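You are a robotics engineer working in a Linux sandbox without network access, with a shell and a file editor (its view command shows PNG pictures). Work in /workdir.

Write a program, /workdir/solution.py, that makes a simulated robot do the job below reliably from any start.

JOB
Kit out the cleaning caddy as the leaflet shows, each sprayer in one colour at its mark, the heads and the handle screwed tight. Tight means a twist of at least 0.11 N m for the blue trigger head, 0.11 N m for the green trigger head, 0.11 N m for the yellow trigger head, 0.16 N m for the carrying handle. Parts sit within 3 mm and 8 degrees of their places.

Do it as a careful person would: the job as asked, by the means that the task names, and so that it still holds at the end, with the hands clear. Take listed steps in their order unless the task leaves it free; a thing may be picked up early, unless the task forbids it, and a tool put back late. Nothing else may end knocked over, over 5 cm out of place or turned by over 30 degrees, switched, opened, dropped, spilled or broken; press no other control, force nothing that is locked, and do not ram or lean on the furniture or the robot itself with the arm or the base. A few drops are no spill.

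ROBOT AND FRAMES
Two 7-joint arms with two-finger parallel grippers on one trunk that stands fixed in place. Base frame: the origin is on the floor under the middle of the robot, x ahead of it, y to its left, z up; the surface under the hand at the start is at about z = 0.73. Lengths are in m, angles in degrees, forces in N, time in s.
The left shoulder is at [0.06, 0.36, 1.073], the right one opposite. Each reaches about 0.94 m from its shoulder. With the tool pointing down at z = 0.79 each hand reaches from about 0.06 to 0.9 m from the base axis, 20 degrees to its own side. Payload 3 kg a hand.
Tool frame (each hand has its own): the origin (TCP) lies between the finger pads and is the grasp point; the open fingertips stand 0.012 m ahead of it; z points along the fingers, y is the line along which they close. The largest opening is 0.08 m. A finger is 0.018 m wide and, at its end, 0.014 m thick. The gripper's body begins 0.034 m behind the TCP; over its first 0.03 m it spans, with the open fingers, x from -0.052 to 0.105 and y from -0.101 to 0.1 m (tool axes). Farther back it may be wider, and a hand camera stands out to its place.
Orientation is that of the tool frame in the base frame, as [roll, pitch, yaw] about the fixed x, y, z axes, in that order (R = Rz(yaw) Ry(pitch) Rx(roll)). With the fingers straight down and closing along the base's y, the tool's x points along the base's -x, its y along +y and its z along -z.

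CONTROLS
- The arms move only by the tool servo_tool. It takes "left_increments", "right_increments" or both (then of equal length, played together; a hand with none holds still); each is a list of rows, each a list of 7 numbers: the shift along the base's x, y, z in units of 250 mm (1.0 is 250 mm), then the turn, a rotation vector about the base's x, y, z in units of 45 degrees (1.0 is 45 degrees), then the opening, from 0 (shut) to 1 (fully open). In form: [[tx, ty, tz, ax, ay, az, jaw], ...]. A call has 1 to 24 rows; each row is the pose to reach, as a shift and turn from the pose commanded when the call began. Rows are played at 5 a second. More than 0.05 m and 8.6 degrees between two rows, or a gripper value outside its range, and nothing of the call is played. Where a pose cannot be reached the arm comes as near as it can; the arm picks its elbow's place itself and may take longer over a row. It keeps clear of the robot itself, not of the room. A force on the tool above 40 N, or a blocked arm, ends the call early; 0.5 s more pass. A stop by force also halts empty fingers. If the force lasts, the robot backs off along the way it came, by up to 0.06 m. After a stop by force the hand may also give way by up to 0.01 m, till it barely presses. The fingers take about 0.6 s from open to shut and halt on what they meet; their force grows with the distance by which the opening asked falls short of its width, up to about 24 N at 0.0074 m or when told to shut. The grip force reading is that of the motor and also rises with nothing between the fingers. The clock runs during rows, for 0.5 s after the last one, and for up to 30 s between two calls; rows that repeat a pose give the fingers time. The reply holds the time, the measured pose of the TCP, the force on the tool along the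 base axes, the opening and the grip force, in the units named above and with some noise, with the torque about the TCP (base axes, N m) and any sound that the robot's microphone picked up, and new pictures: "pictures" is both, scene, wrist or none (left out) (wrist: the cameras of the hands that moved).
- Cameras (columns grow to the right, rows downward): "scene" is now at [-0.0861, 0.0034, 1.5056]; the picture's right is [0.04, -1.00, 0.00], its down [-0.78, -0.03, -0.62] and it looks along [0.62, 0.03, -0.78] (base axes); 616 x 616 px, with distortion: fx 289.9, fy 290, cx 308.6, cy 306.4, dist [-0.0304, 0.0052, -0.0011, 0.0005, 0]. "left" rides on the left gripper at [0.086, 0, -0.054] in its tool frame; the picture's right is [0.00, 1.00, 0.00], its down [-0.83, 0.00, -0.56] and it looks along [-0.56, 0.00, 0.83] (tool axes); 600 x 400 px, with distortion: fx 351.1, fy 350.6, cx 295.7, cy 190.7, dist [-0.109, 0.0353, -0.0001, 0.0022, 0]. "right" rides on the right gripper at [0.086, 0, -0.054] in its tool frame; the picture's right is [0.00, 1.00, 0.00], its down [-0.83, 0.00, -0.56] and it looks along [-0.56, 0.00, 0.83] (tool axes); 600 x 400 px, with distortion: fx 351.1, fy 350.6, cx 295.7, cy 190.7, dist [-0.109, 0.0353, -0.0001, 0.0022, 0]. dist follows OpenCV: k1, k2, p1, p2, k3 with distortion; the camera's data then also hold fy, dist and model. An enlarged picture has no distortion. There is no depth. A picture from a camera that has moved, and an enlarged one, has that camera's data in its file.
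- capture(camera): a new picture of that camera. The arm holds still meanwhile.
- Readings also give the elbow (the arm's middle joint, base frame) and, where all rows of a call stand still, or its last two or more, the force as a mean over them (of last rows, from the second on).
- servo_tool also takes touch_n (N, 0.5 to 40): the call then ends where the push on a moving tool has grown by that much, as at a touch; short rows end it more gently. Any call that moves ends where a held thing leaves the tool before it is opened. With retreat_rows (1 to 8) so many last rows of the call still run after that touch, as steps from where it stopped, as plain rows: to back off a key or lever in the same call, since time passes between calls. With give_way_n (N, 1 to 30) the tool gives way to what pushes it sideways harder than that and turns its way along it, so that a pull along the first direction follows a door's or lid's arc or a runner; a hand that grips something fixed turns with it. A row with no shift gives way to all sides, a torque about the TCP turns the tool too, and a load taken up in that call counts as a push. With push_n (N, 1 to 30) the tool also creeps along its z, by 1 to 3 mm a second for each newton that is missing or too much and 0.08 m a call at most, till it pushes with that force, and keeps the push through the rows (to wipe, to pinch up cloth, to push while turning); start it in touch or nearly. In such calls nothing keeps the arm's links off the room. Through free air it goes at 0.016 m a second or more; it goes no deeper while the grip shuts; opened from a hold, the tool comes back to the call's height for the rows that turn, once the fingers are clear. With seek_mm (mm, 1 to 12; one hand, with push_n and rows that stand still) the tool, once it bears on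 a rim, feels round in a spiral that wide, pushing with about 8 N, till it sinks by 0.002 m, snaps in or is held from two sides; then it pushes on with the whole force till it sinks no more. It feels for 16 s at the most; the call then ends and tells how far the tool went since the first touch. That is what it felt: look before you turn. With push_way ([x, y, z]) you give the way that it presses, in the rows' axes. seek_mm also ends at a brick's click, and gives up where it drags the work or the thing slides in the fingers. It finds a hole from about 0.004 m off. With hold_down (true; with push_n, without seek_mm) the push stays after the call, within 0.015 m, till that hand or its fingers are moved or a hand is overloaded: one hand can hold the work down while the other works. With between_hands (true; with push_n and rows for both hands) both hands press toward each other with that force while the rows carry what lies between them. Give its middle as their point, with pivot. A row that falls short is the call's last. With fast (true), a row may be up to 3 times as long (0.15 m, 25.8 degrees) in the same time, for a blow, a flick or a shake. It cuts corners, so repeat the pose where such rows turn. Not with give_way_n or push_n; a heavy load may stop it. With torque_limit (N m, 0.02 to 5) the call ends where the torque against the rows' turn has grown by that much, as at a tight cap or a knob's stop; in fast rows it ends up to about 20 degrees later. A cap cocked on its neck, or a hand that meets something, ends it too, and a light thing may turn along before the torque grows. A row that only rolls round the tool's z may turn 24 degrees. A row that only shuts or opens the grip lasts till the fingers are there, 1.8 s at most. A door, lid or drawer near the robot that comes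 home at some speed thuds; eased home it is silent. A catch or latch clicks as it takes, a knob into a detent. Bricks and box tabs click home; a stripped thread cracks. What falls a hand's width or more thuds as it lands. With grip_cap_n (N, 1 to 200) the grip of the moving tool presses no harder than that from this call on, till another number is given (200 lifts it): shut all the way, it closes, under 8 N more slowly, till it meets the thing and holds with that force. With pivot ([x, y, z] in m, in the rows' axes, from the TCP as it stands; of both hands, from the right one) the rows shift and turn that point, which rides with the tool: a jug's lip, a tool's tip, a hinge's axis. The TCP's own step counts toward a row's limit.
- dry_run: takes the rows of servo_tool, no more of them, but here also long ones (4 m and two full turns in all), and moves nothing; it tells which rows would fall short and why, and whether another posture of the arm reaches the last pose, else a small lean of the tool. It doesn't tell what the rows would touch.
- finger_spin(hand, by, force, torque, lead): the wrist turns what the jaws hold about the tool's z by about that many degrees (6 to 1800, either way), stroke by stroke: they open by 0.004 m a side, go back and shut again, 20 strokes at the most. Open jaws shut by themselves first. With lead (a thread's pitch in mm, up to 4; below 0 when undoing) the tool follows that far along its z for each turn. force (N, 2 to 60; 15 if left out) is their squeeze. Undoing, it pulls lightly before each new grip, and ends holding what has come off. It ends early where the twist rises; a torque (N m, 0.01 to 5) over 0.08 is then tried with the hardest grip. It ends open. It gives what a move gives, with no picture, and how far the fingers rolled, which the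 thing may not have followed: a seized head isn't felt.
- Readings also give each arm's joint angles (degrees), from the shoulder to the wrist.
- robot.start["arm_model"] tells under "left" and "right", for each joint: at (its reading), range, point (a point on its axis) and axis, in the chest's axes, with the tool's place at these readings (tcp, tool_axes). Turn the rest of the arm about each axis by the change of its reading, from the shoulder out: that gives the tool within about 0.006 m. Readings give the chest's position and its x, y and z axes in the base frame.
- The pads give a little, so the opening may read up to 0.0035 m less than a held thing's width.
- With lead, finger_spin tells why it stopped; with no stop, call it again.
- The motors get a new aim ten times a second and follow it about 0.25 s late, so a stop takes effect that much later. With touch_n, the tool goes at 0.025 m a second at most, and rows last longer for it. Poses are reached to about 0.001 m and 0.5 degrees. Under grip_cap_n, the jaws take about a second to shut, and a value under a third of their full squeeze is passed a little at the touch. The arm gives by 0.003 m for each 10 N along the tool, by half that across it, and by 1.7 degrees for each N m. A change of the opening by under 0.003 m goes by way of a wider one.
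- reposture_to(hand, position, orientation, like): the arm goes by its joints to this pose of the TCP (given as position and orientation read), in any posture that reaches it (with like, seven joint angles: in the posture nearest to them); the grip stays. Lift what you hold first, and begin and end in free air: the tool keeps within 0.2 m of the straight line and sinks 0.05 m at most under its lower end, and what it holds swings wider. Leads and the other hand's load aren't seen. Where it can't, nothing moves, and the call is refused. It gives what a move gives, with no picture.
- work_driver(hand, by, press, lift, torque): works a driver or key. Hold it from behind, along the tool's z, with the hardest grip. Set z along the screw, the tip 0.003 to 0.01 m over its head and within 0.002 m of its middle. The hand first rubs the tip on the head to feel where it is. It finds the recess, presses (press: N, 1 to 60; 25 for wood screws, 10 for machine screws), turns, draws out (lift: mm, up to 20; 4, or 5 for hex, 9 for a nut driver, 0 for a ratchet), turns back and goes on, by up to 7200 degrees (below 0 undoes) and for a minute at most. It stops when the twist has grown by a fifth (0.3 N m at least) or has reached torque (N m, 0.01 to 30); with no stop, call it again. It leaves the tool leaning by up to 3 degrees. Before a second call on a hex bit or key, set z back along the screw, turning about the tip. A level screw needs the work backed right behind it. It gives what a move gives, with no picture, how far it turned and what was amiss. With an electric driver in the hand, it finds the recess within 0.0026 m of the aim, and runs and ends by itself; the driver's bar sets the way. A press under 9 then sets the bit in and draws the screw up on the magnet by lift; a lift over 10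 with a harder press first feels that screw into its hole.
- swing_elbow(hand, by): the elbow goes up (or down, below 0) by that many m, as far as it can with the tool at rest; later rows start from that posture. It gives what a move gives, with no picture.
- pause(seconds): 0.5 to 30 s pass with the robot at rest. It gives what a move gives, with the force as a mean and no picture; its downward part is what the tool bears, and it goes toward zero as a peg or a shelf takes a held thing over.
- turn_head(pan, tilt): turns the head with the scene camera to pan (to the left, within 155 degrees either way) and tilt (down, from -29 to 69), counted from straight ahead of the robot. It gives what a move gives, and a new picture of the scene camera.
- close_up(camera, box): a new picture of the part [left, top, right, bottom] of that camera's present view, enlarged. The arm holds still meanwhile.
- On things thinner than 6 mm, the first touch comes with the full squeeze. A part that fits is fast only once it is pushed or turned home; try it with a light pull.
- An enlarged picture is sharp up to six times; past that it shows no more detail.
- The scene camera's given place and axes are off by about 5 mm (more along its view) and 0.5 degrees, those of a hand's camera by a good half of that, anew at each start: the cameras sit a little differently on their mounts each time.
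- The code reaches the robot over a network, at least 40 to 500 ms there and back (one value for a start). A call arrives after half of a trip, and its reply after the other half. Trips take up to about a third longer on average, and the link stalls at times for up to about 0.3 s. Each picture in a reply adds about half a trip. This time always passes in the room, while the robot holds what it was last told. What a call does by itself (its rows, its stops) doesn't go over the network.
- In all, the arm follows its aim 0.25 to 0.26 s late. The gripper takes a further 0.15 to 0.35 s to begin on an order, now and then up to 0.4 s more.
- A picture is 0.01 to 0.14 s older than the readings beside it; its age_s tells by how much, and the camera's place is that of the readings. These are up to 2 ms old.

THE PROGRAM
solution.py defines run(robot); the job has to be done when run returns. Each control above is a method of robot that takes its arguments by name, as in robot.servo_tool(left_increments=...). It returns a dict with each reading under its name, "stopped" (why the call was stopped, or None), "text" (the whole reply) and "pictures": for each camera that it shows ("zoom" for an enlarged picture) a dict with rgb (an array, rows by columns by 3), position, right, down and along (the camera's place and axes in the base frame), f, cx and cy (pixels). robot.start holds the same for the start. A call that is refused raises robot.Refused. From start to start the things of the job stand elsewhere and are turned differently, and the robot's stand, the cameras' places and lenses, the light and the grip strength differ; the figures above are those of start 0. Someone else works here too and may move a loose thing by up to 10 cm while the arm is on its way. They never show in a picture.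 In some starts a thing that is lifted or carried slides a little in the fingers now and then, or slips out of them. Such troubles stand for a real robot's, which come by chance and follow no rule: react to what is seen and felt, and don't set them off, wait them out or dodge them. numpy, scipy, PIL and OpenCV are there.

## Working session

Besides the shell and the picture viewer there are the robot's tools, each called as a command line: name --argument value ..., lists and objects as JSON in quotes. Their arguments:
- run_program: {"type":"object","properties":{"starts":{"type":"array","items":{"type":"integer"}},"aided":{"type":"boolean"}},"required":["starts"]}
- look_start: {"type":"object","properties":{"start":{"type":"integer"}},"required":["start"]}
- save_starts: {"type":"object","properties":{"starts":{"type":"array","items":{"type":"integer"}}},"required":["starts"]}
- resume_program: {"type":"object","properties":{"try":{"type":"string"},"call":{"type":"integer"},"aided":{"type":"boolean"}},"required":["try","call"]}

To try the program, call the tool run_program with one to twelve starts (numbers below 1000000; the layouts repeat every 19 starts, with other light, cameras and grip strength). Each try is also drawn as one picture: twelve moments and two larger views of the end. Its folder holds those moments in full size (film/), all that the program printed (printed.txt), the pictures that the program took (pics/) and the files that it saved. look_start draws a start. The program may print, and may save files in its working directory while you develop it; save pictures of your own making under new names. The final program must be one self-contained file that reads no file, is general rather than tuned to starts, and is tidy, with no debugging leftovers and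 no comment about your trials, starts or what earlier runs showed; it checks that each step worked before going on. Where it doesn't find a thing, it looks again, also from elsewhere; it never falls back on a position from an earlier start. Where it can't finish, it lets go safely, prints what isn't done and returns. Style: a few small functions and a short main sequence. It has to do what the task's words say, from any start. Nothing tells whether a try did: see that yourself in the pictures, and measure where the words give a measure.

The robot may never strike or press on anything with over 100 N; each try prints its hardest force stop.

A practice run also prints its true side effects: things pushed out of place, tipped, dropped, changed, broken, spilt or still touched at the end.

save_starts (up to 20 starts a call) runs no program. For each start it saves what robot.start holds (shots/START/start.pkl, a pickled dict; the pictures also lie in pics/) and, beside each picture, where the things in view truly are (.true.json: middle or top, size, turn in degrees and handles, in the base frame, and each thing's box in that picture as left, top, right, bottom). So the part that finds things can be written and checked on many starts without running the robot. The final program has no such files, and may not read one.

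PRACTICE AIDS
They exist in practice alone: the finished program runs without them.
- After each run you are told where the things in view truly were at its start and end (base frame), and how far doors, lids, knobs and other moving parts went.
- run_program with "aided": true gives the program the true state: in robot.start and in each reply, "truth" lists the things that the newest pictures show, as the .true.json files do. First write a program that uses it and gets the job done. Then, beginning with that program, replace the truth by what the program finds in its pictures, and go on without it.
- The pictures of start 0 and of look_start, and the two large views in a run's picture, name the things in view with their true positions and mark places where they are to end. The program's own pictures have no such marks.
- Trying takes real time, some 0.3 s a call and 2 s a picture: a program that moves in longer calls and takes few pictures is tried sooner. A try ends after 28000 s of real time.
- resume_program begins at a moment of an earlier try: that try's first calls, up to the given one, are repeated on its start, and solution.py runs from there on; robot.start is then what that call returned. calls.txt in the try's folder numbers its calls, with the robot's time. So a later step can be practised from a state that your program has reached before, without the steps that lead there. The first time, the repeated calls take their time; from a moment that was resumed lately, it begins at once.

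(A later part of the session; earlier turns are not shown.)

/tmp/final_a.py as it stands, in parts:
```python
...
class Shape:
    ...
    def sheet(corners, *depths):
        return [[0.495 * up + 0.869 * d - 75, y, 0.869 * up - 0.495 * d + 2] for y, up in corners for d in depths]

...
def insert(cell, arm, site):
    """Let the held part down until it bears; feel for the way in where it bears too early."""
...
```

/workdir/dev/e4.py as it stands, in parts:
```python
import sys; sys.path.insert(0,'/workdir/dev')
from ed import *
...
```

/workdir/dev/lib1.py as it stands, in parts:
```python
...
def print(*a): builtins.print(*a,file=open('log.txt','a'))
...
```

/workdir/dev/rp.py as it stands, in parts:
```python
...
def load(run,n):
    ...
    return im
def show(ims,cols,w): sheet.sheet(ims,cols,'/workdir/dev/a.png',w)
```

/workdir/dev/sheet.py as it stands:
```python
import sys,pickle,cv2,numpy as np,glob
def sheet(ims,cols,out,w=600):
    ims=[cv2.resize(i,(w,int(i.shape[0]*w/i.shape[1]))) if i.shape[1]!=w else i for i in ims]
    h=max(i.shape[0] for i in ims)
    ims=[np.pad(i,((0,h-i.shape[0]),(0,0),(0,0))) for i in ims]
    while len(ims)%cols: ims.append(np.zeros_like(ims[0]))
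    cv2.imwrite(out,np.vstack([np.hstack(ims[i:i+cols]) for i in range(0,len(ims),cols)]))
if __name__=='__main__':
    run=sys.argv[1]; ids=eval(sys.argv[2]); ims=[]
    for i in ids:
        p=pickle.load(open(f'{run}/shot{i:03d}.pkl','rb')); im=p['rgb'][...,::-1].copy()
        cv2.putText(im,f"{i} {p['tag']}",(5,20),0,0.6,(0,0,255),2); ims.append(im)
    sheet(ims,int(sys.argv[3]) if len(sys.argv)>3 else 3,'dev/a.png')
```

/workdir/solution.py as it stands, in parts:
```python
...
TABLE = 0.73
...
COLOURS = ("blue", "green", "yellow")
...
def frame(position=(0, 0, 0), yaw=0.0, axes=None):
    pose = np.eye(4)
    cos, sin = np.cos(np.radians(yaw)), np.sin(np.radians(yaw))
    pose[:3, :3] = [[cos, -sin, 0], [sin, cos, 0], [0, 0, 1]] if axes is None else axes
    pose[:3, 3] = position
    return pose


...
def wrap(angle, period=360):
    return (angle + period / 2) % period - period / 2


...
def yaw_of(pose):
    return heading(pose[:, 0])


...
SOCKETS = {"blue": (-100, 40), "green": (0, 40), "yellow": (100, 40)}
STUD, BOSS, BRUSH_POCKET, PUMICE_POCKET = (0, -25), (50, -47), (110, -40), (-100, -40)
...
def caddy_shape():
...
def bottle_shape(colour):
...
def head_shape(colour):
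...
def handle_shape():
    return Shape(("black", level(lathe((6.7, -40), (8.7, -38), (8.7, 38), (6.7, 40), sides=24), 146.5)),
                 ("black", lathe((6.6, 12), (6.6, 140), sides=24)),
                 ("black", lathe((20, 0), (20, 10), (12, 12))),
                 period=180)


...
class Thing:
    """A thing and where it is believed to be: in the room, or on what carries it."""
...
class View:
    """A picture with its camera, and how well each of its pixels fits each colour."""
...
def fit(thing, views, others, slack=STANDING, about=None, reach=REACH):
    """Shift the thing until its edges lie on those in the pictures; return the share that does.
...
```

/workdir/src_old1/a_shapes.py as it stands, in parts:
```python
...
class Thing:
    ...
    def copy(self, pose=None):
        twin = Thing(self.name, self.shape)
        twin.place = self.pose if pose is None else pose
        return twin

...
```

run_program --starts '[600,601,602,603,604,605,606,607,608,609]'

```text
start 600: the program ran to its end; ended at 829 s after 293 calls; force stops 0; side effects: none; picture: runs/037_start600/film.png
truly, at the start (base frame, m): cleaning caddy middle [0.471, -0.085, 0.751], turned 30.0 degrees; blue-banded bottle middle [0.561, 0.181, 0.782], turned 2.0 degrees; blue neck ring middle [0.351, 0.306, 0.734], turned -85.0 degrees; dip tube middle [0.48, 0.244, 0.797], turned -91.0 degrees; green-banded bottle middle [0.261, 0.171, 0.782], turned 92.0 degrees; green neck ring middle [0.32, 0.125, 0.734], turned -87.0 degrees; dip tube middle [0.479, 0.194, 0.797], turned -91.0 degrees; yellow-banded bottle middle [0.587, 0.275, 0.782], turned -28.0 degrees; yellow neck ring middle [0.259, 0.107, 0.734], turned 151.0 degrees; dip tube middle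 [0.479, 0.144, 0.797], turned -91.0 degrees; pumice block middle [0.638, -0.448, 0.748], turned 11.0 degrees; round scrubbing brush middle [0.434, -0.274, 0.76], turned 89.0 degrees; small orange funnel middle [0.42, -0.452, 0.759], turned 94.0 degrees; blue trigger head middle [0.332, -0.365, 0.756], turned 159.0 degrees; green trigger head middle [0.286, -0.468, 0.756], turned -8.0 degrees; yellow trigger head middle [0.239, -0.159, 0.756], turned -93.0 degrees
truly, at the end (base frame, m): cleaning caddy middle [0.471, -0.085, 0.751], turned 30.0 degrees; blue-banded bottle middle [0.364, -0.1, 0.79], turned 27.0 degrees; blue neck ring middle [0.365, -0.1, 0.82], turned -86.0 degrees; dip tube middle [0.538, -0.001, 0.803], turned -93.0 degrees; green-banded bottle middle [0.451, -0.05, 0.79], turned 117.0 degrees; green neck ring middle [0.451, -0.05, 0.82], turned -91.0 degrees; dip tube middle [0.451, -0.05, 0.803], turned -94.0 degrees; yellow-banded bottle middle [0.538, -0.001, 0.79], turned -63.0 degrees; yellow neck ring middle [0.538, -0.001, 0.82], turned 146.0 degrees; dip tube middle [0.364, -0.1, 0.803], turned -94.0 degrees; pumice block middle [0.404, -0.17, 0.756], turned 30.0 degrees; round scrubbing brush middle [0.585, -0.065, 0.768], turned 179.0 degrees; small orange funnel middle [0.537, -0.101, 0.789], turned 124.0 degrees; blue trigger head middle [0.357, -0.104, 0.854], turned 29.0 degrees; green trigger head middle [0.443, -0.055, 0.854], turned 30.0 degrees; yellow trigger head middle [0.53, -0.005, 0.854], turned 29.0 degrees
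Setback: the arm fell short.
Setback: the arm fell short.

start 601: the program ran to its end; ended at 729 s after 270 calls; force stops 0; side effects: none; picture: runs/037_start601/film.png
truly, at the start (base frame, m): cleaning caddy middle [0.645, -0.006, 0.751], turned 25.0 degrees; blue-banded bottle middle [0.478, 0.211, 0.782], turned 18.0 degrees; blue neck ring middle [0.43, 0.069, 0.734], turned 108.0 degrees; dip tube middle [0.676, 0.293, 0.797], turned -98.0 degrees; green-banded bottle middle [0.505, 0.328, 0.782], turned 160.0 degrees; green neck ring middle [0.514, 0.471, 0.734], turned 39.0 degrees; dip tube middle [0.669, 0.244, 0.797], turned -98.0 degrees; yellow-banded bottle middle [0.767, 0.304, 0.782], turned 131.0 degrees; yellow neck ring middle [0.418, 0.325, 0.734], turned -178.0 degrees; dip tube middle [0.662, 0.194, 0.797], turned -98.0 degrees; pumice block middle [0.589, -0.312, 0.748], turned -109.0 degrees; round scrubbing brush middle [0.564, -0.408, 0.76], turned 82.0 degrees; small orange funnel middle [0.515, -0.272, 0.759], turned 19.0 degrees; blue trigger head middle [0.398, -0.273, 0.756], turned -24.0 degrees; green trigger head middle [0.439, -0.386, 0.756], turned -23.0 degrees; yellow trigger head middle [0.48, -0.18, 0.756], turned 10.0 degrees
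truly, at the end (base frame, m): cleaning caddy middle [0.642, -0.007, 0.751], turned 25.0 degrees; blue-banded bottle middle [0.535, -0.013, 0.79], turned 22.0 degrees; blue neck ring middle [0.535, -0.013, 0.82], turned 100.0 degrees; dip tube middle [0.717, 0.071, 0.803], turned -98.0 degrees; green-banded bottle middle [0.626, 0.029, 0.79], turned 112.0 degrees; green neck ring middle [0.625, 0.029, 0.82], turned 33.0 degrees; yellow-banded bottle middle [0.717, 0.071, 0.79], turned 112.0 degrees; yellow neck ring middle [0.716, 0.071, 0.82], turned 174.0 degrees; pumice block middle [0.569, -0.086, 0.756], turned -154.0 degrees; round scrubbing brush middle [0.759, 0.003, 0.768], turned -145.0 degrees; small orange funnel middle [0.708, -0.03, 0.789], turned 15.0 degrees; blue trigger head middle [0.527, -0.017, 0.854], turned 25.0 degrees; green trigger head middle [0.618, 0.025, 0.854], turned 25.0 degrees; yellow trigger head middle [0.709, 0.067, 0.854], turned 25.0 degrees; carrying handle middle [0.653, -0.03, 0.838], turned 26.0 degrees

start 602: the program ran to its end; ended at 796 s after 297 calls; force stops 0; side effects: none; picture: runs/037_start602/film.png
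truly, at the start (base frame, m): cleaning caddy middle [0.45, -0.05, 0.751], turned -90.0 degrees; blue-banded bottle middle [0.264, 0.015, 0.782], turned 2.0 degrees; blue neck ring middle [0.332, -0.002, 0.734], turned -148.0 degrees; dip tube middle [0.596, 0.265, 0.797], turned -96.0 degrees; green-banded bottle middle [0.458, 0.162, 0.782], turned 125.0 degrees; green neck ring middle [0.261, -0.077, 0.734], turned 63.0 degrees; dip tube middle [0.59, 0.215, 0.797], turned -96.0 degrees; yellow-banded bottle middle [0.598, -0.019, 0.782], turned -176.0 degrees; yellow neck ring middle [0.314, 0.09, 0.734], turned 56.0 degrees; dip tube middle [0.585, 0.165, 0.797], turned -96.0 degrees; pumice block middle [0.58, -0.158, 0.748], turned 175.0 degrees; round scrubbing brush middle [0.331, -0.535, 0.76], turned -72.0 degrees; small orange funnel middle [0.631, -0.251, 0.759], turned -162.0 degrees; blue trigger head middle [0.514, -0.409, 0.756], turned 51.0 degrees; green trigger head middle [0.279, -0.316, 0.756], turned -122.0 degrees; yellow trigger head middle [0.426, -0.273, 0.756], turned 113.0 degrees
truly, at the end (base frame, m): cleaning caddy middle [0.449, -0.051, 0.751], turned -90.0 degrees; blue-banded bottle middle [0.489, 0.049, 0.79], turned -3.0 degrees; blue neck ring middle [0.489, 0.049, 0.82], turned -153.0 degrees; green-banded bottle middle [0.489, -0.051, 0.79], turned 87.0 degrees; green neck ring middle [0.489, -0.051, 0.82], turned 58.0 degrees; yellow-banded bottle middle [0.489, -0.151, 0.79], turned 177.0 degrees; yellow neck ring middle [0.489, -0.151, 0.82], turned 57.0 degrees; dip tube middle [0.489, 0.049, 0.803], turned -93.0 degrees; pumice block middle [0.41, 0.049, 0.756], turned -90.0 degrees; round scrubbing brush middle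 [0.411, -0.161, 0.768], turned -114.0 degrees; small orange funnel middle [0.402, -0.101, 0.789], turned 108.0 degrees; blue trigger head middle [0.489, 0.058, 0.854], turned -89.0 degrees; green trigger head middle [0.489, -0.042, 0.854], turned -90.0 degrees; yellow trigger head middle [0.49, -0.142, 0.854], turned -91.0 degrees; carrying handle middle [0.424, -0.051, 0.838], turned -88.0 degrees

start 603: the program ran to its end; ended at 889 s after 298 calls; force stops 0; side effects: none; picture: runs/037_start603/film.png
truly, at the start (base frame, m): cleaning caddy middle [0.532, -0.072, 0.751], turned -89.0 degrees; blue-banded bottle middle [0.329, 0.278, 0.782], turned 8.0 degrees; blue neck ring middle [0.38, -0.037, 0.734], turned 153.0 degrees; dip tube middle [0.58, 0.289, 0.797], turned -95.0 degrees; green-banded bottle middle [0.387, 0.413, 0.782], turned 109.0 degrees; green neck ring middle [0.666, 0.01, 0.734], turned 38.0 degrees; dip tube middle [0.576, 0.239, 0.797], turned -95.0 degrees; yellow-banded bottle middle [0.729, 0.385, 0.782], turned 26.0 degrees; yellow neck ring middle [0.343, 0.094, 0.734], turned 114.0 degrees; dip tube middle [0.572, 0.189, 0.797], turned -95.0 degrees; pumice block middle [0.7, -0.267, 0.748], turned 169.0 degrees; round scrubbing brush middle [0.496, -0.502, 0.76], turned 163.0 degrees; small orange funnel middle [0.674, -0.346, 0.759], turned -85.0 degrees; blue trigger head middle [0.445, -0.383, 0.756], turned -48.0 degrees; green trigger head middle [0.333, -0.493, 0.756], turned 121.0 degrees; yellow trigger head middle [0.435, -0.286, 0.756], turned -162.0 degrees
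truly, at the end (base frame, m): cleaning caddy middle [0.531, -0.072, 0.751], turned -89.0 degrees; blue-banded bottle middle [0.569, 0.028, 0.79], turned -1.0 degrees; blue neck ring middle [0.569, 0.029, 0.82], turned 150.0 degrees; dip tube middle [0.573, -0.171, 0.803], turned -91.0 degrees; green-banded bottle middle [0.571, -0.072, 0.79], turned 88.0 degrees; green neck ring middle [0.571, -0.071, 0.82], turned 35.0 degrees; dip tube middle [0.571, -0.071, 0.803], turned -92.0 degrees; yellow-banded bottle middle [0.573, -0.172, 0.79], turned -2.0 degrees; yellow neck ring middle [0.573, -0.171, 0.82], turned 114.0 degrees; dip tube middle [0.569, 0.029, 0.803], turned -92.0 degrees; pumice block middle [0.489, 0.026, 0.756], turned -88.0 degrees; round scrubbing brush middle [0.493, -0.183, 0.768], turned 163.0 degrees; small orange funnel middle [0.484, -0.124, 0.789], turned -158.0 degrees; blue trigger head middle [0.569, 0.037, 0.854], turned -88.0 degrees; green trigger head middle [0.571, -0.063, 0.854], turned -90.0 degrees; yellow trigger head middle [0.573, -0.163, 0.854], turned -88.0 degrees

start 604: the program ran to its end; ended at 935 s after 332 calls; force stops 0; side effects: none; picture: runs/037_start604/film.png
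truly, at the start (base frame, m): cleaning caddy middle [0.467, -0.018, 0.751], turned -160.0 degrees; blue-banded bottle middle [0.543, 0.167, 0.782], turned 74.0 degrees; blue neck ring middle [0.403, 0.323, 0.734], turned 180.0 degrees; dip tube middle [0.54, 0.35, 0.797], turned -90.0 degrees; green-banded bottle middle [0.368, 0.526, 0.782], turned 105.0 degrees; green neck ring middle [0.341, 0.2, 0.734], turned -41.0 degrees; dip tube middle [0.54, 0.3, 0.797], turned -90.0 degrees; yellow-banded bottle middle [0.416, 0.233, 0.782], turned -133.0 degrees; yellow neck ring middle [0.679, 0.237, 0.734], turned -59.0 degrees; dip tube middle [0.54, 0.25, 0.797], turned -90.0 degrees; pumice block middle [0.481, -0.33, 0.748], turned -156.0 degrees; round scrubbing brush middle [0.49, -0.207, 0.76], turned -129.0 degrees; small orange funnel middle [0.66, -0.387, 0.759], turned -7.0 degrees; blue trigger head middle [0.302, -0.332, 0.756], turned 50.0 degrees; green trigger head middle [0.432, -0.42, 0.756], turned -30.0 degrees; yellow trigger head middle [0.371, -0.217, 0.756], turned 100.0 degrees
truly, at the end (base frame, m): cleaning caddy middle [0.466, -0.019, 0.751], turned -160.0 degrees; blue-banded bottle middle [0.574, -0.022, 0.79], turned 17.0 degrees; blue neck ring middle [0.574, -0.022, 0.82], turned -179.0 degrees; green-banded bottle middle [0.48, -0.056, 0.79], turned 107.0 degrees; green neck ring middle [0.48, -0.056, 0.82], turned -37.0 degrees; yellow-banded bottle middle [0.386, -0.09, 0.79], turned -163.0 degrees; yellow neck ring middle [0.385, -0.09, 0.82], turned -69.0 degrees; pumice block middle [0.547, 0.053, 0.756], turned -160.0 degrees; round scrubbing brush middle [0.35, -0.019, 0.768], turned -170.0 degrees; small orange funnel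 middle [0.404, 0.009, 0.789], turned -17.0 degrees; blue trigger head middle [0.582, -0.019, 0.854], turned -160.0 degrees; green trigger head middle [0.488, -0.053, 0.854], turned -161.0 degrees; yellow trigger head middle [0.394, -0.087, 0.854], turned -159.0 degrees; carrying handle middle [0.458, 0.005, 0.838], turned -158.0 degrees; tube rack middle [0.539, 0.3, 0.783], turned -90.0 degrees
Setback: stopped in row 9 (left hand): the held thing left the tool; the commanded pose is now the measured one.
Setback: stopped in row 20 (left hand): the held thing left the tool; the commanded pose is now the measured one.

start 605: the program ran to its end; ended at 814 s after 275 calls; force stops 0; side effects: none; picture: runs/037_start605/film.png
truly, at the start (base frame, m): cleaning caddy middle [0.586, -0.078, 0.751], turned -66.0 degrees; blue-banded bottle middle [0.36, 0.168, 0.782], turned 109.0 degrees; blue neck ring middle [0.404, 0.008, 0.734], turned -169.0 degrees; dip tube middle [0.64, 0.25, 0.797], turned -90.0 degrees; green-banded bottle middle [0.527, 0.342, 0.782], turned -96.0 degrees; green neck ring middle [0.39, -0.091, 0.734], turned -95.0 degrees; dip tube middle [0.64, 0.2, 0.797], turned -90.0 degrees; yellow-banded bottle middle [0.48, 0.192, 0.782], turned -28.0 degrees; yellow neck ring middle [0.387, 0.257, 0.734], turned 132.0 degrees; dip tube middle [0.64, 0.15, 0.797], turned -90.0 degrees; pumice block middle [0.601, -0.458, 0.748], turned -180.0 degrees; round scrubbing brush middle [0.758, -0.465, 0.76], turned -100.0 degrees; small orange funnel middle [0.572, -0.297, 0.759], turned -9.0 degrees; blue trigger head middle [0.514, -0.36, 0.756], turned 0.0 degrees; green trigger head middle [0.409, -0.449, 0.756],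 turned -135.0 degrees; yellow trigger head middle [0.365, -0.187, 0.756], turned 84.0 degrees
truly, at the end (base frame, m): cleaning caddy middle [0.586, -0.078, 0.751], turned -66.0 degrees; blue-banded bottle middle [0.581, 0.029, 0.79], turned 111.0 degrees; blue neck ring middle [0.58, 0.029, 0.82], turned -177.0 degrees; green-banded bottle middle [0.622, -0.062, 0.79], turned -158.0 degrees; green neck ring middle [0.623, -0.062, 0.82], turned -91.0 degrees; dip tube middle [0.622, -0.062, 0.803], turned -99.0 degrees; yellow-banded bottle middle [0.663, -0.153, 0.79], turned -69.0 degrees; yellow neck ring middle [0.663, -0.153, 0.82], turned 124.0 degrees; dip tube middle [0.581, 0.03, 0.803], turned -100.0 degrees; pumice block middle [0.508, -0.004, 0.756], turned 114.0 degrees; round scrubbing brush middle [0.596, -0.196, 0.769], turned -32.0 degrees; small orange funnel middle [0.564, -0.143, 0.789], turned 0.0 degrees; blue trigger head middle [0.577, 0.037, 0.854], turned -66.0 degrees; green trigger head middle [0.619, -0.054, 0.854], turned -67.0 degrees; yellow trigger head middle [0.66, -0.145, 0.854], turned -67.0 degrees; carrying handle middle [0.563, -0.089, 0.838], turned -65.0 degrees

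start 606: the program ran to its end; ended at 740 s after 285 calls; force stops 0; side effects: none; picture: runs/037_start606/film.png
truly, at the start (base frame, m): cleaning caddy middle [0.445, -0.054, 0.751], turned 108.0 degrees; blue-banded bottle middle [0.337, 0.396, 0.782], turned -116.0 degrees; blue neck ring middle [0.457, 0.245, 0.734], turned 136.0 degrees; dip tube middle [0.583, 0.289, 0.797], turned -88.0 degrees; green-banded bottle middle [0.674, 0.175, 0.782], turned -153.0 degrees; green neck ring middle [0.355, 0.244, 0.734], turned -86.0 degrees; dip tube middle [0.584, 0.239, 0.797], turned -88.0 degrees; yellow-banded bottle middle [0.636, 0.057, 0.782], turned -41.0 degrees; yellow neck ring middle [0.342, 0.171, 0.734], turned -69.0 degrees; dip tube middle [0.586, 0.189, 0.797], turned -88.0 degrees; pumice block middle [0.623, -0.323, 0.748], turned 27.0 degrees; round scrubbing brush middle [0.531, -0.287, 0.76], turned -41.0 degrees; small orange funnel middle [0.708, -0.421, 0.759], turned -46.0 degrees; blue trigger head middle [0.412, -0.373, 0.756], turned -14.0 degrees; green trigger head middle [0.348, -0.457, 0.756], turned -153.0 degrees; yellow trigger head middle [0.423, -0.297, 0.756], turned -158.0 degrees
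truly, at the end (base frame, m): cleaning caddy middle [0.446, -0.055, 0.751], turned 108.0 degrees; blue-banded bottle middle [0.439, -0.162, 0.79], turned -165.0 degrees; blue neck ring middle [0.438, -0.162, 0.82], turned 135.0 degrees; dip tube middle [0.376, 0.027, 0.803], turned -89.0 degrees; green-banded bottle middle [0.407, -0.067, 0.79], turned -165.0 degrees; green neck ring middle [0.407, -0.067, 0.82], turned -86.0 degrees; yellow-banded bottle middle [0.376, 0.028, 0.79], turned -74.0 degrees; yellow neck ring middle [0.376, 0.028, 0.82], turned -70.0 degrees; pumice block middle [0.514, -0.137, 0.756], turned -72.0 degrees; round scrubbing brush middle [0.45, 0.062, 0.768], turned -8.0 degrees; small orange funnel middle [0.475, 0.007, 0.789], turned 60.0 degrees; blue trigger head middle [0.441, -0.171, 0.854], turned 107.0 degrees; green trigger head middle [0.41, -0.075, 0.854], turned 109.0 degrees; yellow trigger head middle [0.379, 0.019, 0.854], turned 107.0 degrees; carrying handle middle [0.469, -0.047, 0.838], turned -71.0 degrees; tube rack middle [0.584, 0.239, 0.783], turned -88.0 degrees
Setback: the funnel has moved.
Setback: the funnel has moved.

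start 607: the program ran to its end; ended at 1023 s after 348 calls; force stops 0; side effects: none; picture: runs/037_start607/film.png
truly, at the start (base frame, m): cleaning caddy middle [0.439, -0.086, 0.751], turned -85.0 degrees; blue-banded bottle middle [0.614, 0.002, 0.782], turned 65.0 degrees; blue neck ring middle [0.393, 0.229, 0.734], turned -75.0 degrees; dip tube middle [0.496, 0.287, 0.797], turned -74.0 degrees; green-banded bottle middle [0.343, 0.167, 0.782], turned 83.0 degrees; green neck ring middle [0.303, 0.265, 0.734], turned -155.0 degrees; dip tube middle [0.51, 0.239, 0.797], turned -74.0 degrees; yellow-banded bottle middle [0.286, -0.084, 0.782], turned 161.0 degrees; yellow neck ring middle [0.294, 0.044, 0.734], turned 128.0 degrees; dip tube middle [0.523, 0.191, 0.797], turned -74.0 degrees; pumice block middle [0.437, -0.403, 0.748], turned -119.0 degrees; round scrubbing brush middle [0.657, -0.481, 0.76], turned 31.0 degrees; small orange funnel middle [0.528, -0.426, 0.759], turned 18.0 degrees; blue trigger head middle [0.276, -0.299, 0.756], turned 10.0 degrees; green trigger head middle [0.359, -0.396, 0.756], turned 94.0 degrees; yellow trigger head middle [0.447, -0.316, 0.756], turned 152.0 degrees
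truly, at the end (base frame, m): cleaning caddy middle [0.44, -0.086, 0.751], turned -85.0 degrees; blue-banded bottle middle [0.472, 0.017, 0.79], turned 92.0 degrees; blue neck ring middle [0.472, 0.017, 0.82], turned -74.0 degrees; dip tube middle [0.487, -0.182, 0.803], turned -74.0 degrees; green-banded bottle middle [0.48, -0.083, 0.79], turned 92.0 degrees; green neck ring middle [0.479, -0.083, 0.82], turned -155.0 degrees; dip tube middle [0.48, -0.083, 0.803], turned -114.0 degrees; yellow-banded bottle middle [0.488, -0.182, 0.79], turned -178.0 degrees; yellow neck ring middle [0.488, -0.182, 0.82], turned 125.0 degrees; dip tube middle [0.472, 0.017, 0.803], turned -73.0 degrees; pumice block middle [0.392, 0.011, 0.756], turned 95.0 degrees; round scrubbing brush middle [0.408, -0.198, 0.768], turned 22.0 degrees; small orange funnel middle [0.397, -0.14, 0.789], turned 14.0 degrees; blue trigger head middle [0.471, 0.026, 0.854], turned -86.0 degrees; green trigger head middle [0.479, -0.074, 0.854], turned -86.0 degrees; yellow trigger head middle [0.487, -0.174, 0.854], turned -86.0 degrees
Setback: the dip tube of the green bottle could not be grasped.
Setback: stopped in row 7 (right hand): the held thing left the tool; the commanded pose is now the measured one.
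Setback: the funnel is gone from its place.

start 608: the program ran to its end; ended at 793 s after 276 calls; force stops 0; side effects: none; picture: runs/037_start608/film.png
truly, at the start (base frame, m): cleaning caddy middle [0.585, -0.007, 0.751], turned -90.0 degrees; blue-banded bottle middle [0.698, 0.273, 0.782], turned -62.0 degrees; blue neck ring middle [0.463, 0.136, 0.734], turned 171.0 degrees; dip tube middle [0.558, 0.411, 0.797], turned -87.0 degrees; green-banded bottle middle [0.445, 0.044, 0.782], turned -3.0 degrees; green neck ring middle [0.433, 0.343, 0.734], turned 123.0 degrees; dip tube middle [0.561, 0.361, 0.797], turned -87.0 degrees; yellow-banded bottle middle [0.534, 0.205, 0.782], turned -99.0 degrees; yellow neck ring middle [0.375, 0.012, 0.734], turned 56.0 degrees; dip tube middle [0.563, 0.311, 0.797], turned -87.0 degrees; pumice block middle [0.596, -0.364, 0.748], turned 96.0 degrees; round scrubbing brush middle [0.727, -0.059, 0.76], turned 53.0 degrees; small orange funnel middle [0.44, -0.086, 0.759], turned -18.0 degrees; blue trigger head middle [0.441, -0.269, 0.756], turned -82.0 degrees; green trigger head middle [0.524, -0.42, 0.756], turned -71.0 degrees; yellow trigger head middle [0.528, -0.291, 0.756], turned -58.0 degrees
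truly, at the end (base frame, m): cleaning caddy middle [0.585, -0.006, 0.751], turned -90.0 degrees; blue-banded bottle middle [0.626, 0.093, 0.79], turned -93.0 degrees; blue neck ring middle [0.626, 0.094, 0.82], turned 163.0 degrees; dip tube middle [0.624, -0.106, 0.803], turned -94.0 degrees; green-banded bottle middle [0.626, -0.007, 0.79], turned -3.0 degrees; green neck ring middle [0.626, -0.006, 0.82], turned 121.0 degrees; dip tube middle [0.626, -0.007, 0.803], turned -94.0 degrees; yellow-banded bottle middle [0.625, -0.107, 0.79], turned -93.0 degrees; yellow neck ring middle [0.625, -0.106, 0.82], turned 52.0 degrees; dip tube middle [0.626, 0.093, 0.803], turned -94.0 degrees; pumice block middle [0.546, 0.093, 0.756], turned -90.0 degrees; round scrubbing brush middle [0.545, -0.116, 0.768], turned -53.0 degrees; small orange funnel middle [0.538, -0.057, 0.789], turned -32.0 degrees; blue trigger head middle [0.627, 0.102, 0.854], turned -92.0 degrees; green trigger head middle [0.626, 0.002, 0.854], turned -91.0 degrees; yellow trigger head middle [0.625, -0.098, 0.854], turned -91.0 degrees

start 609: the program ran to its end; ended at 891 s after 264 calls; force stops 0; side effects: none; picture: runs/037_start609/film.png
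truly, at the start (base frame, m): cleaning caddy middle [0.439, 0.038, 0.751], turned -6.0 degrees; blue-banded bottle middle [0.602, 0.206, 0.782], turned 107.0 degrees; blue neck ring middle [0.324, 0.37, 0.734], turned -81.0 degrees; dip tube middle [0.63, 0.467, 0.797], turned -118.0 degrees; green-banded bottle middle [0.395, 0.4, 0.782], turned 131.0 degrees; green neck ring middle [0.387, 0.192, 0.734], turned -138.0 degrees; dip tube middle [0.606, 0.423, 0.797], turned -118.0 degrees; yellow-banded bottle middle [0.398, 0.3, 0.782], turned 2.0 degrees; yellow neck ring middle [0.477, 0.174, 0.734], turned 62.0 degrees; dip tube middle [0.582, 0.379, 0.797], turned -118.0 degrees; pumice block middle [0.577, -0.155, 0.748], turned -90.0 degrees; round scrubbing brush middle [0.597, -0.276, 0.76], turned 79.0 degrees; small orange funnel middle [0.492, -0.313, 0.759], turned -177.0 degrees; blue trigger head middle [0.49, -0.135, 0.756], turned -29.0 degrees; green trigger head middle [0.343, -0.309, 0.756], turned -159.0 degrees; yellow trigger head middle [0.362, -0.118, 0.756], turned -165.0 degrees
truly, at the end (base frame, m): cleaning caddy middle [0.438, 0.033, 0.751], turned -5.0 degrees; blue-banded bottle middle [0.343, 0.082, 0.79], turned 82.0 degrees; blue neck ring middle [0.342, 0.082, 0.82], turned -91.0 degrees; green-banded bottle middle [0.442, 0.072, 0.79], turned 82.0 degrees; green neck ring middle [0.442, 0.072, 0.82], turned -143.0 degrees; dip tube middle [0.442, 0.072, 0.803], turned -133.0 degrees; yellow-banded bottle middle [0.542, 0.063, 0.79], turned -8.0 degrees; yellow neck ring middle [0.542, 0.063, 0.82], turned 67.0 degrees; dip tube middle [0.343, 0.082, 0.803], turned -130.0 degrees; pumice block middle [0.336, 0.002,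 0.756], turned -6.0 degrees; round scrubbing brush middle [0.543, -0.016, 0.768], turned 91.0 degrees; small orange funnel middle [0.484, -0.018, 0.789], turned 177.0 degrees; blue trigger head middle [0.334, 0.083, 0.854], turned -6.0 degrees; green trigger head middle [0.434, 0.073, 0.854], turned -5.0 degrees; yellow trigger head middle [0.533, 0.064, 0.854], turned -6.0 degrees; carrying handle middle [0.436, 0.008, 0.838], turned -4.0 degrees
Setback: the handle has moved.
```

```bash
cd /workdir; ls runs/037_start600 runs/037_start600/film; ls runs/037_start600/pics | tail -6; python -c "
from PIL import Image
print(Image.open('runs/037_start600/film.png').size)"; diff solution.py /tmp/final_a.py && echo same
```

```text
runs/037_start600:
calls.txt
film
film.png
pics
printed.txt
solution.py

runs/037_start600/film:
00_0s.png
01_27s.png
02_82s.png
03_108s.png
04_143s.png
05_184s.png
06_256s.png
07_327s.png
08_409s.png
09_511s.png
10_670s.png
11_829s.png
336_right.json
336_right.png
337_right.json
337_right.png
338_right.json
338_right.png
(1280, 1000)
same
```

View /workdir/runs/037_start600/film.png

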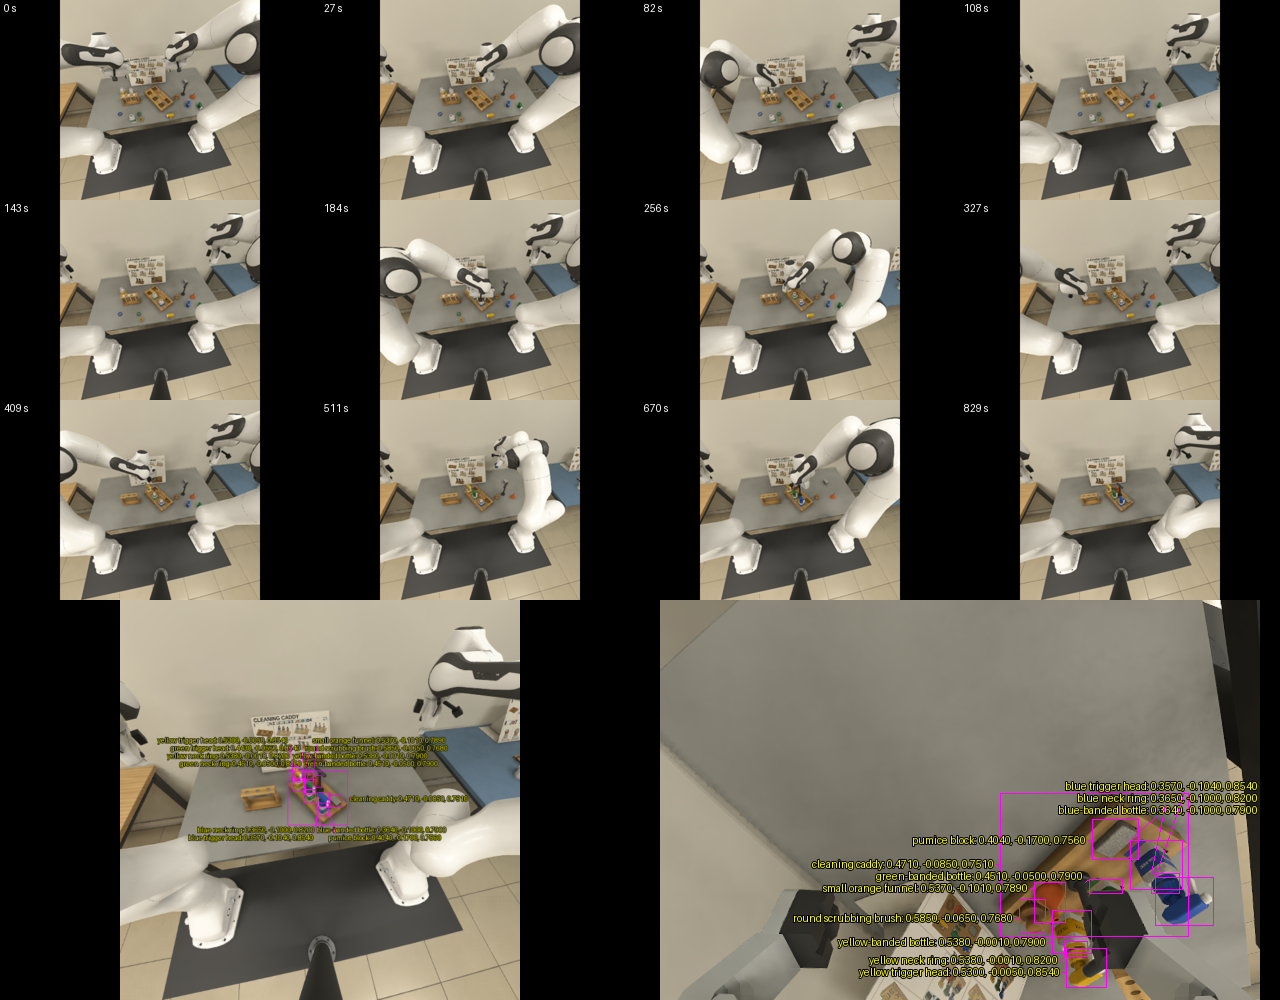

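```bash
cd /workdir && cat runs/037_start600/pics/338_right.json | head -c 700; echo; cat > dev/t_end.py <<'EOF'
import sys,glob,json; sys.path.insert(0,'/workdir'); sys.path.insert(0,'/workdir/dev')
import cv2,numpy as np,sheet
ims=[]
for s in sys.argv[2:]:
    fs=sorted(glob.glob(f'/workdir/runs/{sys.argv[1]}_start{s}/pics/*.png'))[-4:]
    for f in fs:
        im=cv2.imread(f); cv2.putText(im,f'{s}',(5,30),0,1,(0,0,255),2); ims.append(im)
sheet.sheet(ims,4,'/workdir/dev/a.png',450)
EOF
python dev/t_end.py 037 600 603 607 608; grep -n -A32 "^class View" src/b_vision.py | head -60
```

```text
{"position": [0.3736, 0.0158, 1.0179], "right": [0.7218, 0.6921, 0.005], "down": [0.5723, -0.6011, 0.5578], "along": [0.3891, -0.3998, -0.83], "f": 351.1, "cx": 295.7, "cy": 190.7, "fy": 350.6, "dist": [-0.109, 0.0353, -0.0001, 0.0022, 0], "model": "radial", "age_s": 0.119}
18:class View:
19-    """A picture with its camera, and how well each of its pixels fits each colour."""
20-
21-    def __init__(self, picture, mount=np.zeros(7), fingers=()):
22-        axes = np.array([picture[k] for k in ("right", "down", "along")]).T
23-        self.given = frame(picture["position"], axes=Rotation.from_matrix(axes).as_matrix())
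24-        self.mount, self.fingers = mount, list(fingers)
25-        self.focal = np.array([picture["f"], picture.get("fy", picture["f"])])
26-        self.centre = np.array([picture["cx"], picture["cy"]])
27-        self.lens = picture.get("dist", np.zeros(5))
28-        rgb = cv2.GaussianBlur(picture["rgb"].astype(np.float32), (0, 0), 0.7)
29-        self.size = np.array(rgb.shape[1::-1])
30-        rgb /= self.table_colour(rgb)
31-        shade = np.log(rgb + 0.15)
32-        self.contrast = 2 * shade - shade.mean(2, keepdims=True)
33-        self.colours = {name: np.uint8(255 * share) for name, share in self.sort_colours(rgb).items()}
34-
35-    @property
36-    def eye(self):
37-        return carry(self.given, self.mount[:3] / 1000)
38-
39-    def pixels(self, points, mount=None):
40-        mount = self.mount if mount is None else mount
41-        camera = self.given @ nudge(mount)
42-        x, y, z = np.moveaxis((points - camera[:3, 3]) @ camera[:3, :3], -1, 0)
43-        z = np.maximum(z, 1e-3) / (1 + mount[6] / 100)
44-        x, y = np.clip(x / z, -1.6, 1.6), np.clip(y / z, -1.6, 1.6)
45-        k1, k2, p1, p2, _ = self.lens
46-        r = x * x + y * y
47-        bulge = 1 + r * (k1 + k2 * r) + 2 * (p1 * y + p2 * x)
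48-        return np.stack([x * bulge + p2 * r, y * bulge + p1 * r], -1) * self.focal + self.centre
49-
50-    def inside(self, pixels):
```

View /workdir/dev/a.png

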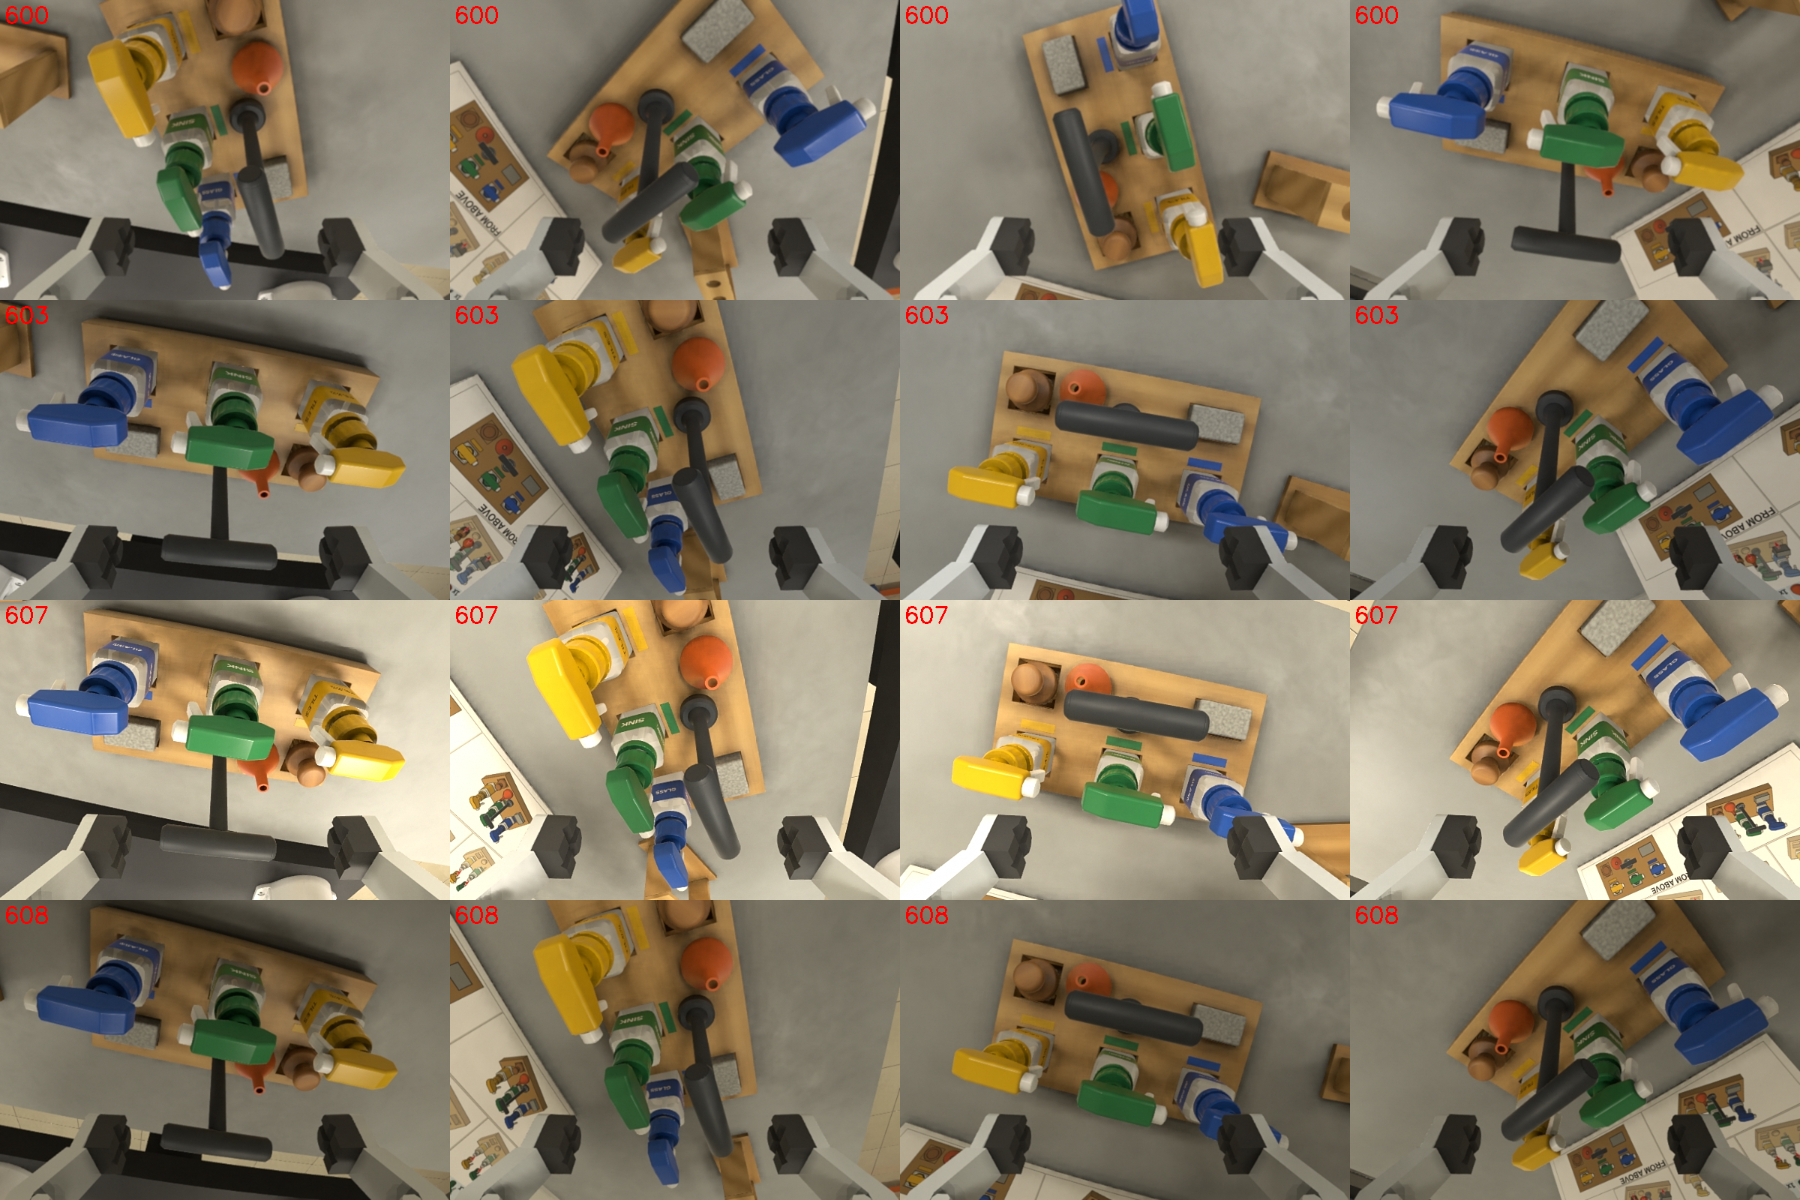

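```bash
cd /workdir && cat > dev/t_end2.py <<'EOF'
import sys,glob,json; sys.path.insert(0,'/workdir'); sys.path.insert(0,'/workdir/dev')
import sheet
from solution import *
np.set_printoptions(precision=1,suppress=True)
T={600:(.471,-.085,30,(.479,.194)),601:(.642,-.007,25,(.669,.244)),602:(.449,-.051,-90,(.59,.215)),603:(.531,-.072,-89,(.576,.239)),604:(.466,-.019,-160,(.54,.3)),
   605:(.586,-.078,-66,(.64,.2)),606:(.446,-.055,108,(.584,.239)),607:(.44,-.086,-85,(.51,.239)),608:(.585,-.006,-90,(.561,.361)),609:(.438,.033,-5.5,(.606,.423))}
def pic(f):
    p=json.load(open(f[:-4]+'.json')); p['rgb']=cv2.imread(f)[...,::-1].copy(); return p
def tcp(f):
    p=json.load(open(f[:-4]+'.json')); r,d,a=(np.array(p[k]) for k in('right','down','along'))
    x=-.83*d-.56*a; z=-.56*d+.83*a
    return np.array(p['position'])-.086*x+.054*z
ims=[]
for s,(x,y,yaw,rack) in T.items():
    fs=[f for f in sorted(glob.glob(f'runs/037_start{s}/pics/*.png')) if 'left' in f or 'right' in f]
    views=[View(pic(f)) for f in fs[-4:]]
    caddy=Thing('caddy',caddy_shape(),frame((x,y,TABLE),yaw))
    others=[Thing('b',bottle_shape(c),frame(np.r_[SOCKETS[c],8]/1000),caddy) for c in COLOURS]+[Thing('h',head_shape(c),frame(np.r_[SOCKETS[c],90]/1000),caddy) for c in COLOURS]
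    h=Thing('handle',handle_shape(),frame(np.r_[STUD,30]/1000),caddy)
    for v in views: v.mount=np.zeros(7)
    fit(caddy,views,others+[h],(0,0,0,0,0,0,3,3,3,.4,.4,.4,.3),reach=(8,6,4,3,2,1.5))
    qc=fit(caddy,views,others+[h],(2,2,0,0,0,1))
    q=fit(h,views,others+[caddy],(3,3,4,0,0,10))
    P=np.linalg.inv(caddy.pose)@h.pose
    print(s,'q',round(qc,2),round(q,2),'handle off mm',P[:3,3]*1000-np.r_[STUD,30],'yaw',round(wrap(yaw_of(P),180),1))
    P3=np.array([tcp(f) for f in fs]); k=max(i for i,p in enumerate(P3[:-4]) if np.linalg.norm(p[:2]-rack)<0.06 and 0.83<p[2]<0.87 and i<0.75*len(fs))
    j=k+1
    while np.linalg.norm(P3[j+1][:2]-P3[k+1][:2])<0.04: j+=1
    im=cv2.imread(fs[j]); cv2.putText(im,f'{s}',(5,30),0,1,(0,0,255),2); ims.append(im)
sheet.sheet(ims,4,'/workdir/dev/a.png',450)
EOF
python dev/t_end2.py
```

```text
600 q 0.69 0.58 handle off mm [0.1 0.2 0.6] yaw 0.9
601 q 0.63 0.82 handle off mm [ 0.2 -0.3  0. ] yaw 0.9
602 q 0.72 0.8 handle off mm [-0.1  0.  -0.5] yaw 1.6
603 q 0.68 0.77 handle off mm [ 0.  -0.6  0. ] yaw 0.9
604 q 0.67 0.5 handle off mm [-0.7  0.2 -0.1] yaw 1.0
605 q 0.68 0.45 handle off mm [-0.4  0.2  0.8] yaw 0.5
606 q 0.77 0.71 handle off mm [ 0.3 -0.2  0.3] yaw 0.6
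607 q 0.76 0.73 handle off mm [ 0.  -0.2  0.4] yaw 1.8
608 q 0.69 0.68 handle off mm [-0.   0.  -0.6] yaw 1.8
609 q 0.68 0.57 handle off mm [0.5 0.4 0.6] yaw 1.3
```

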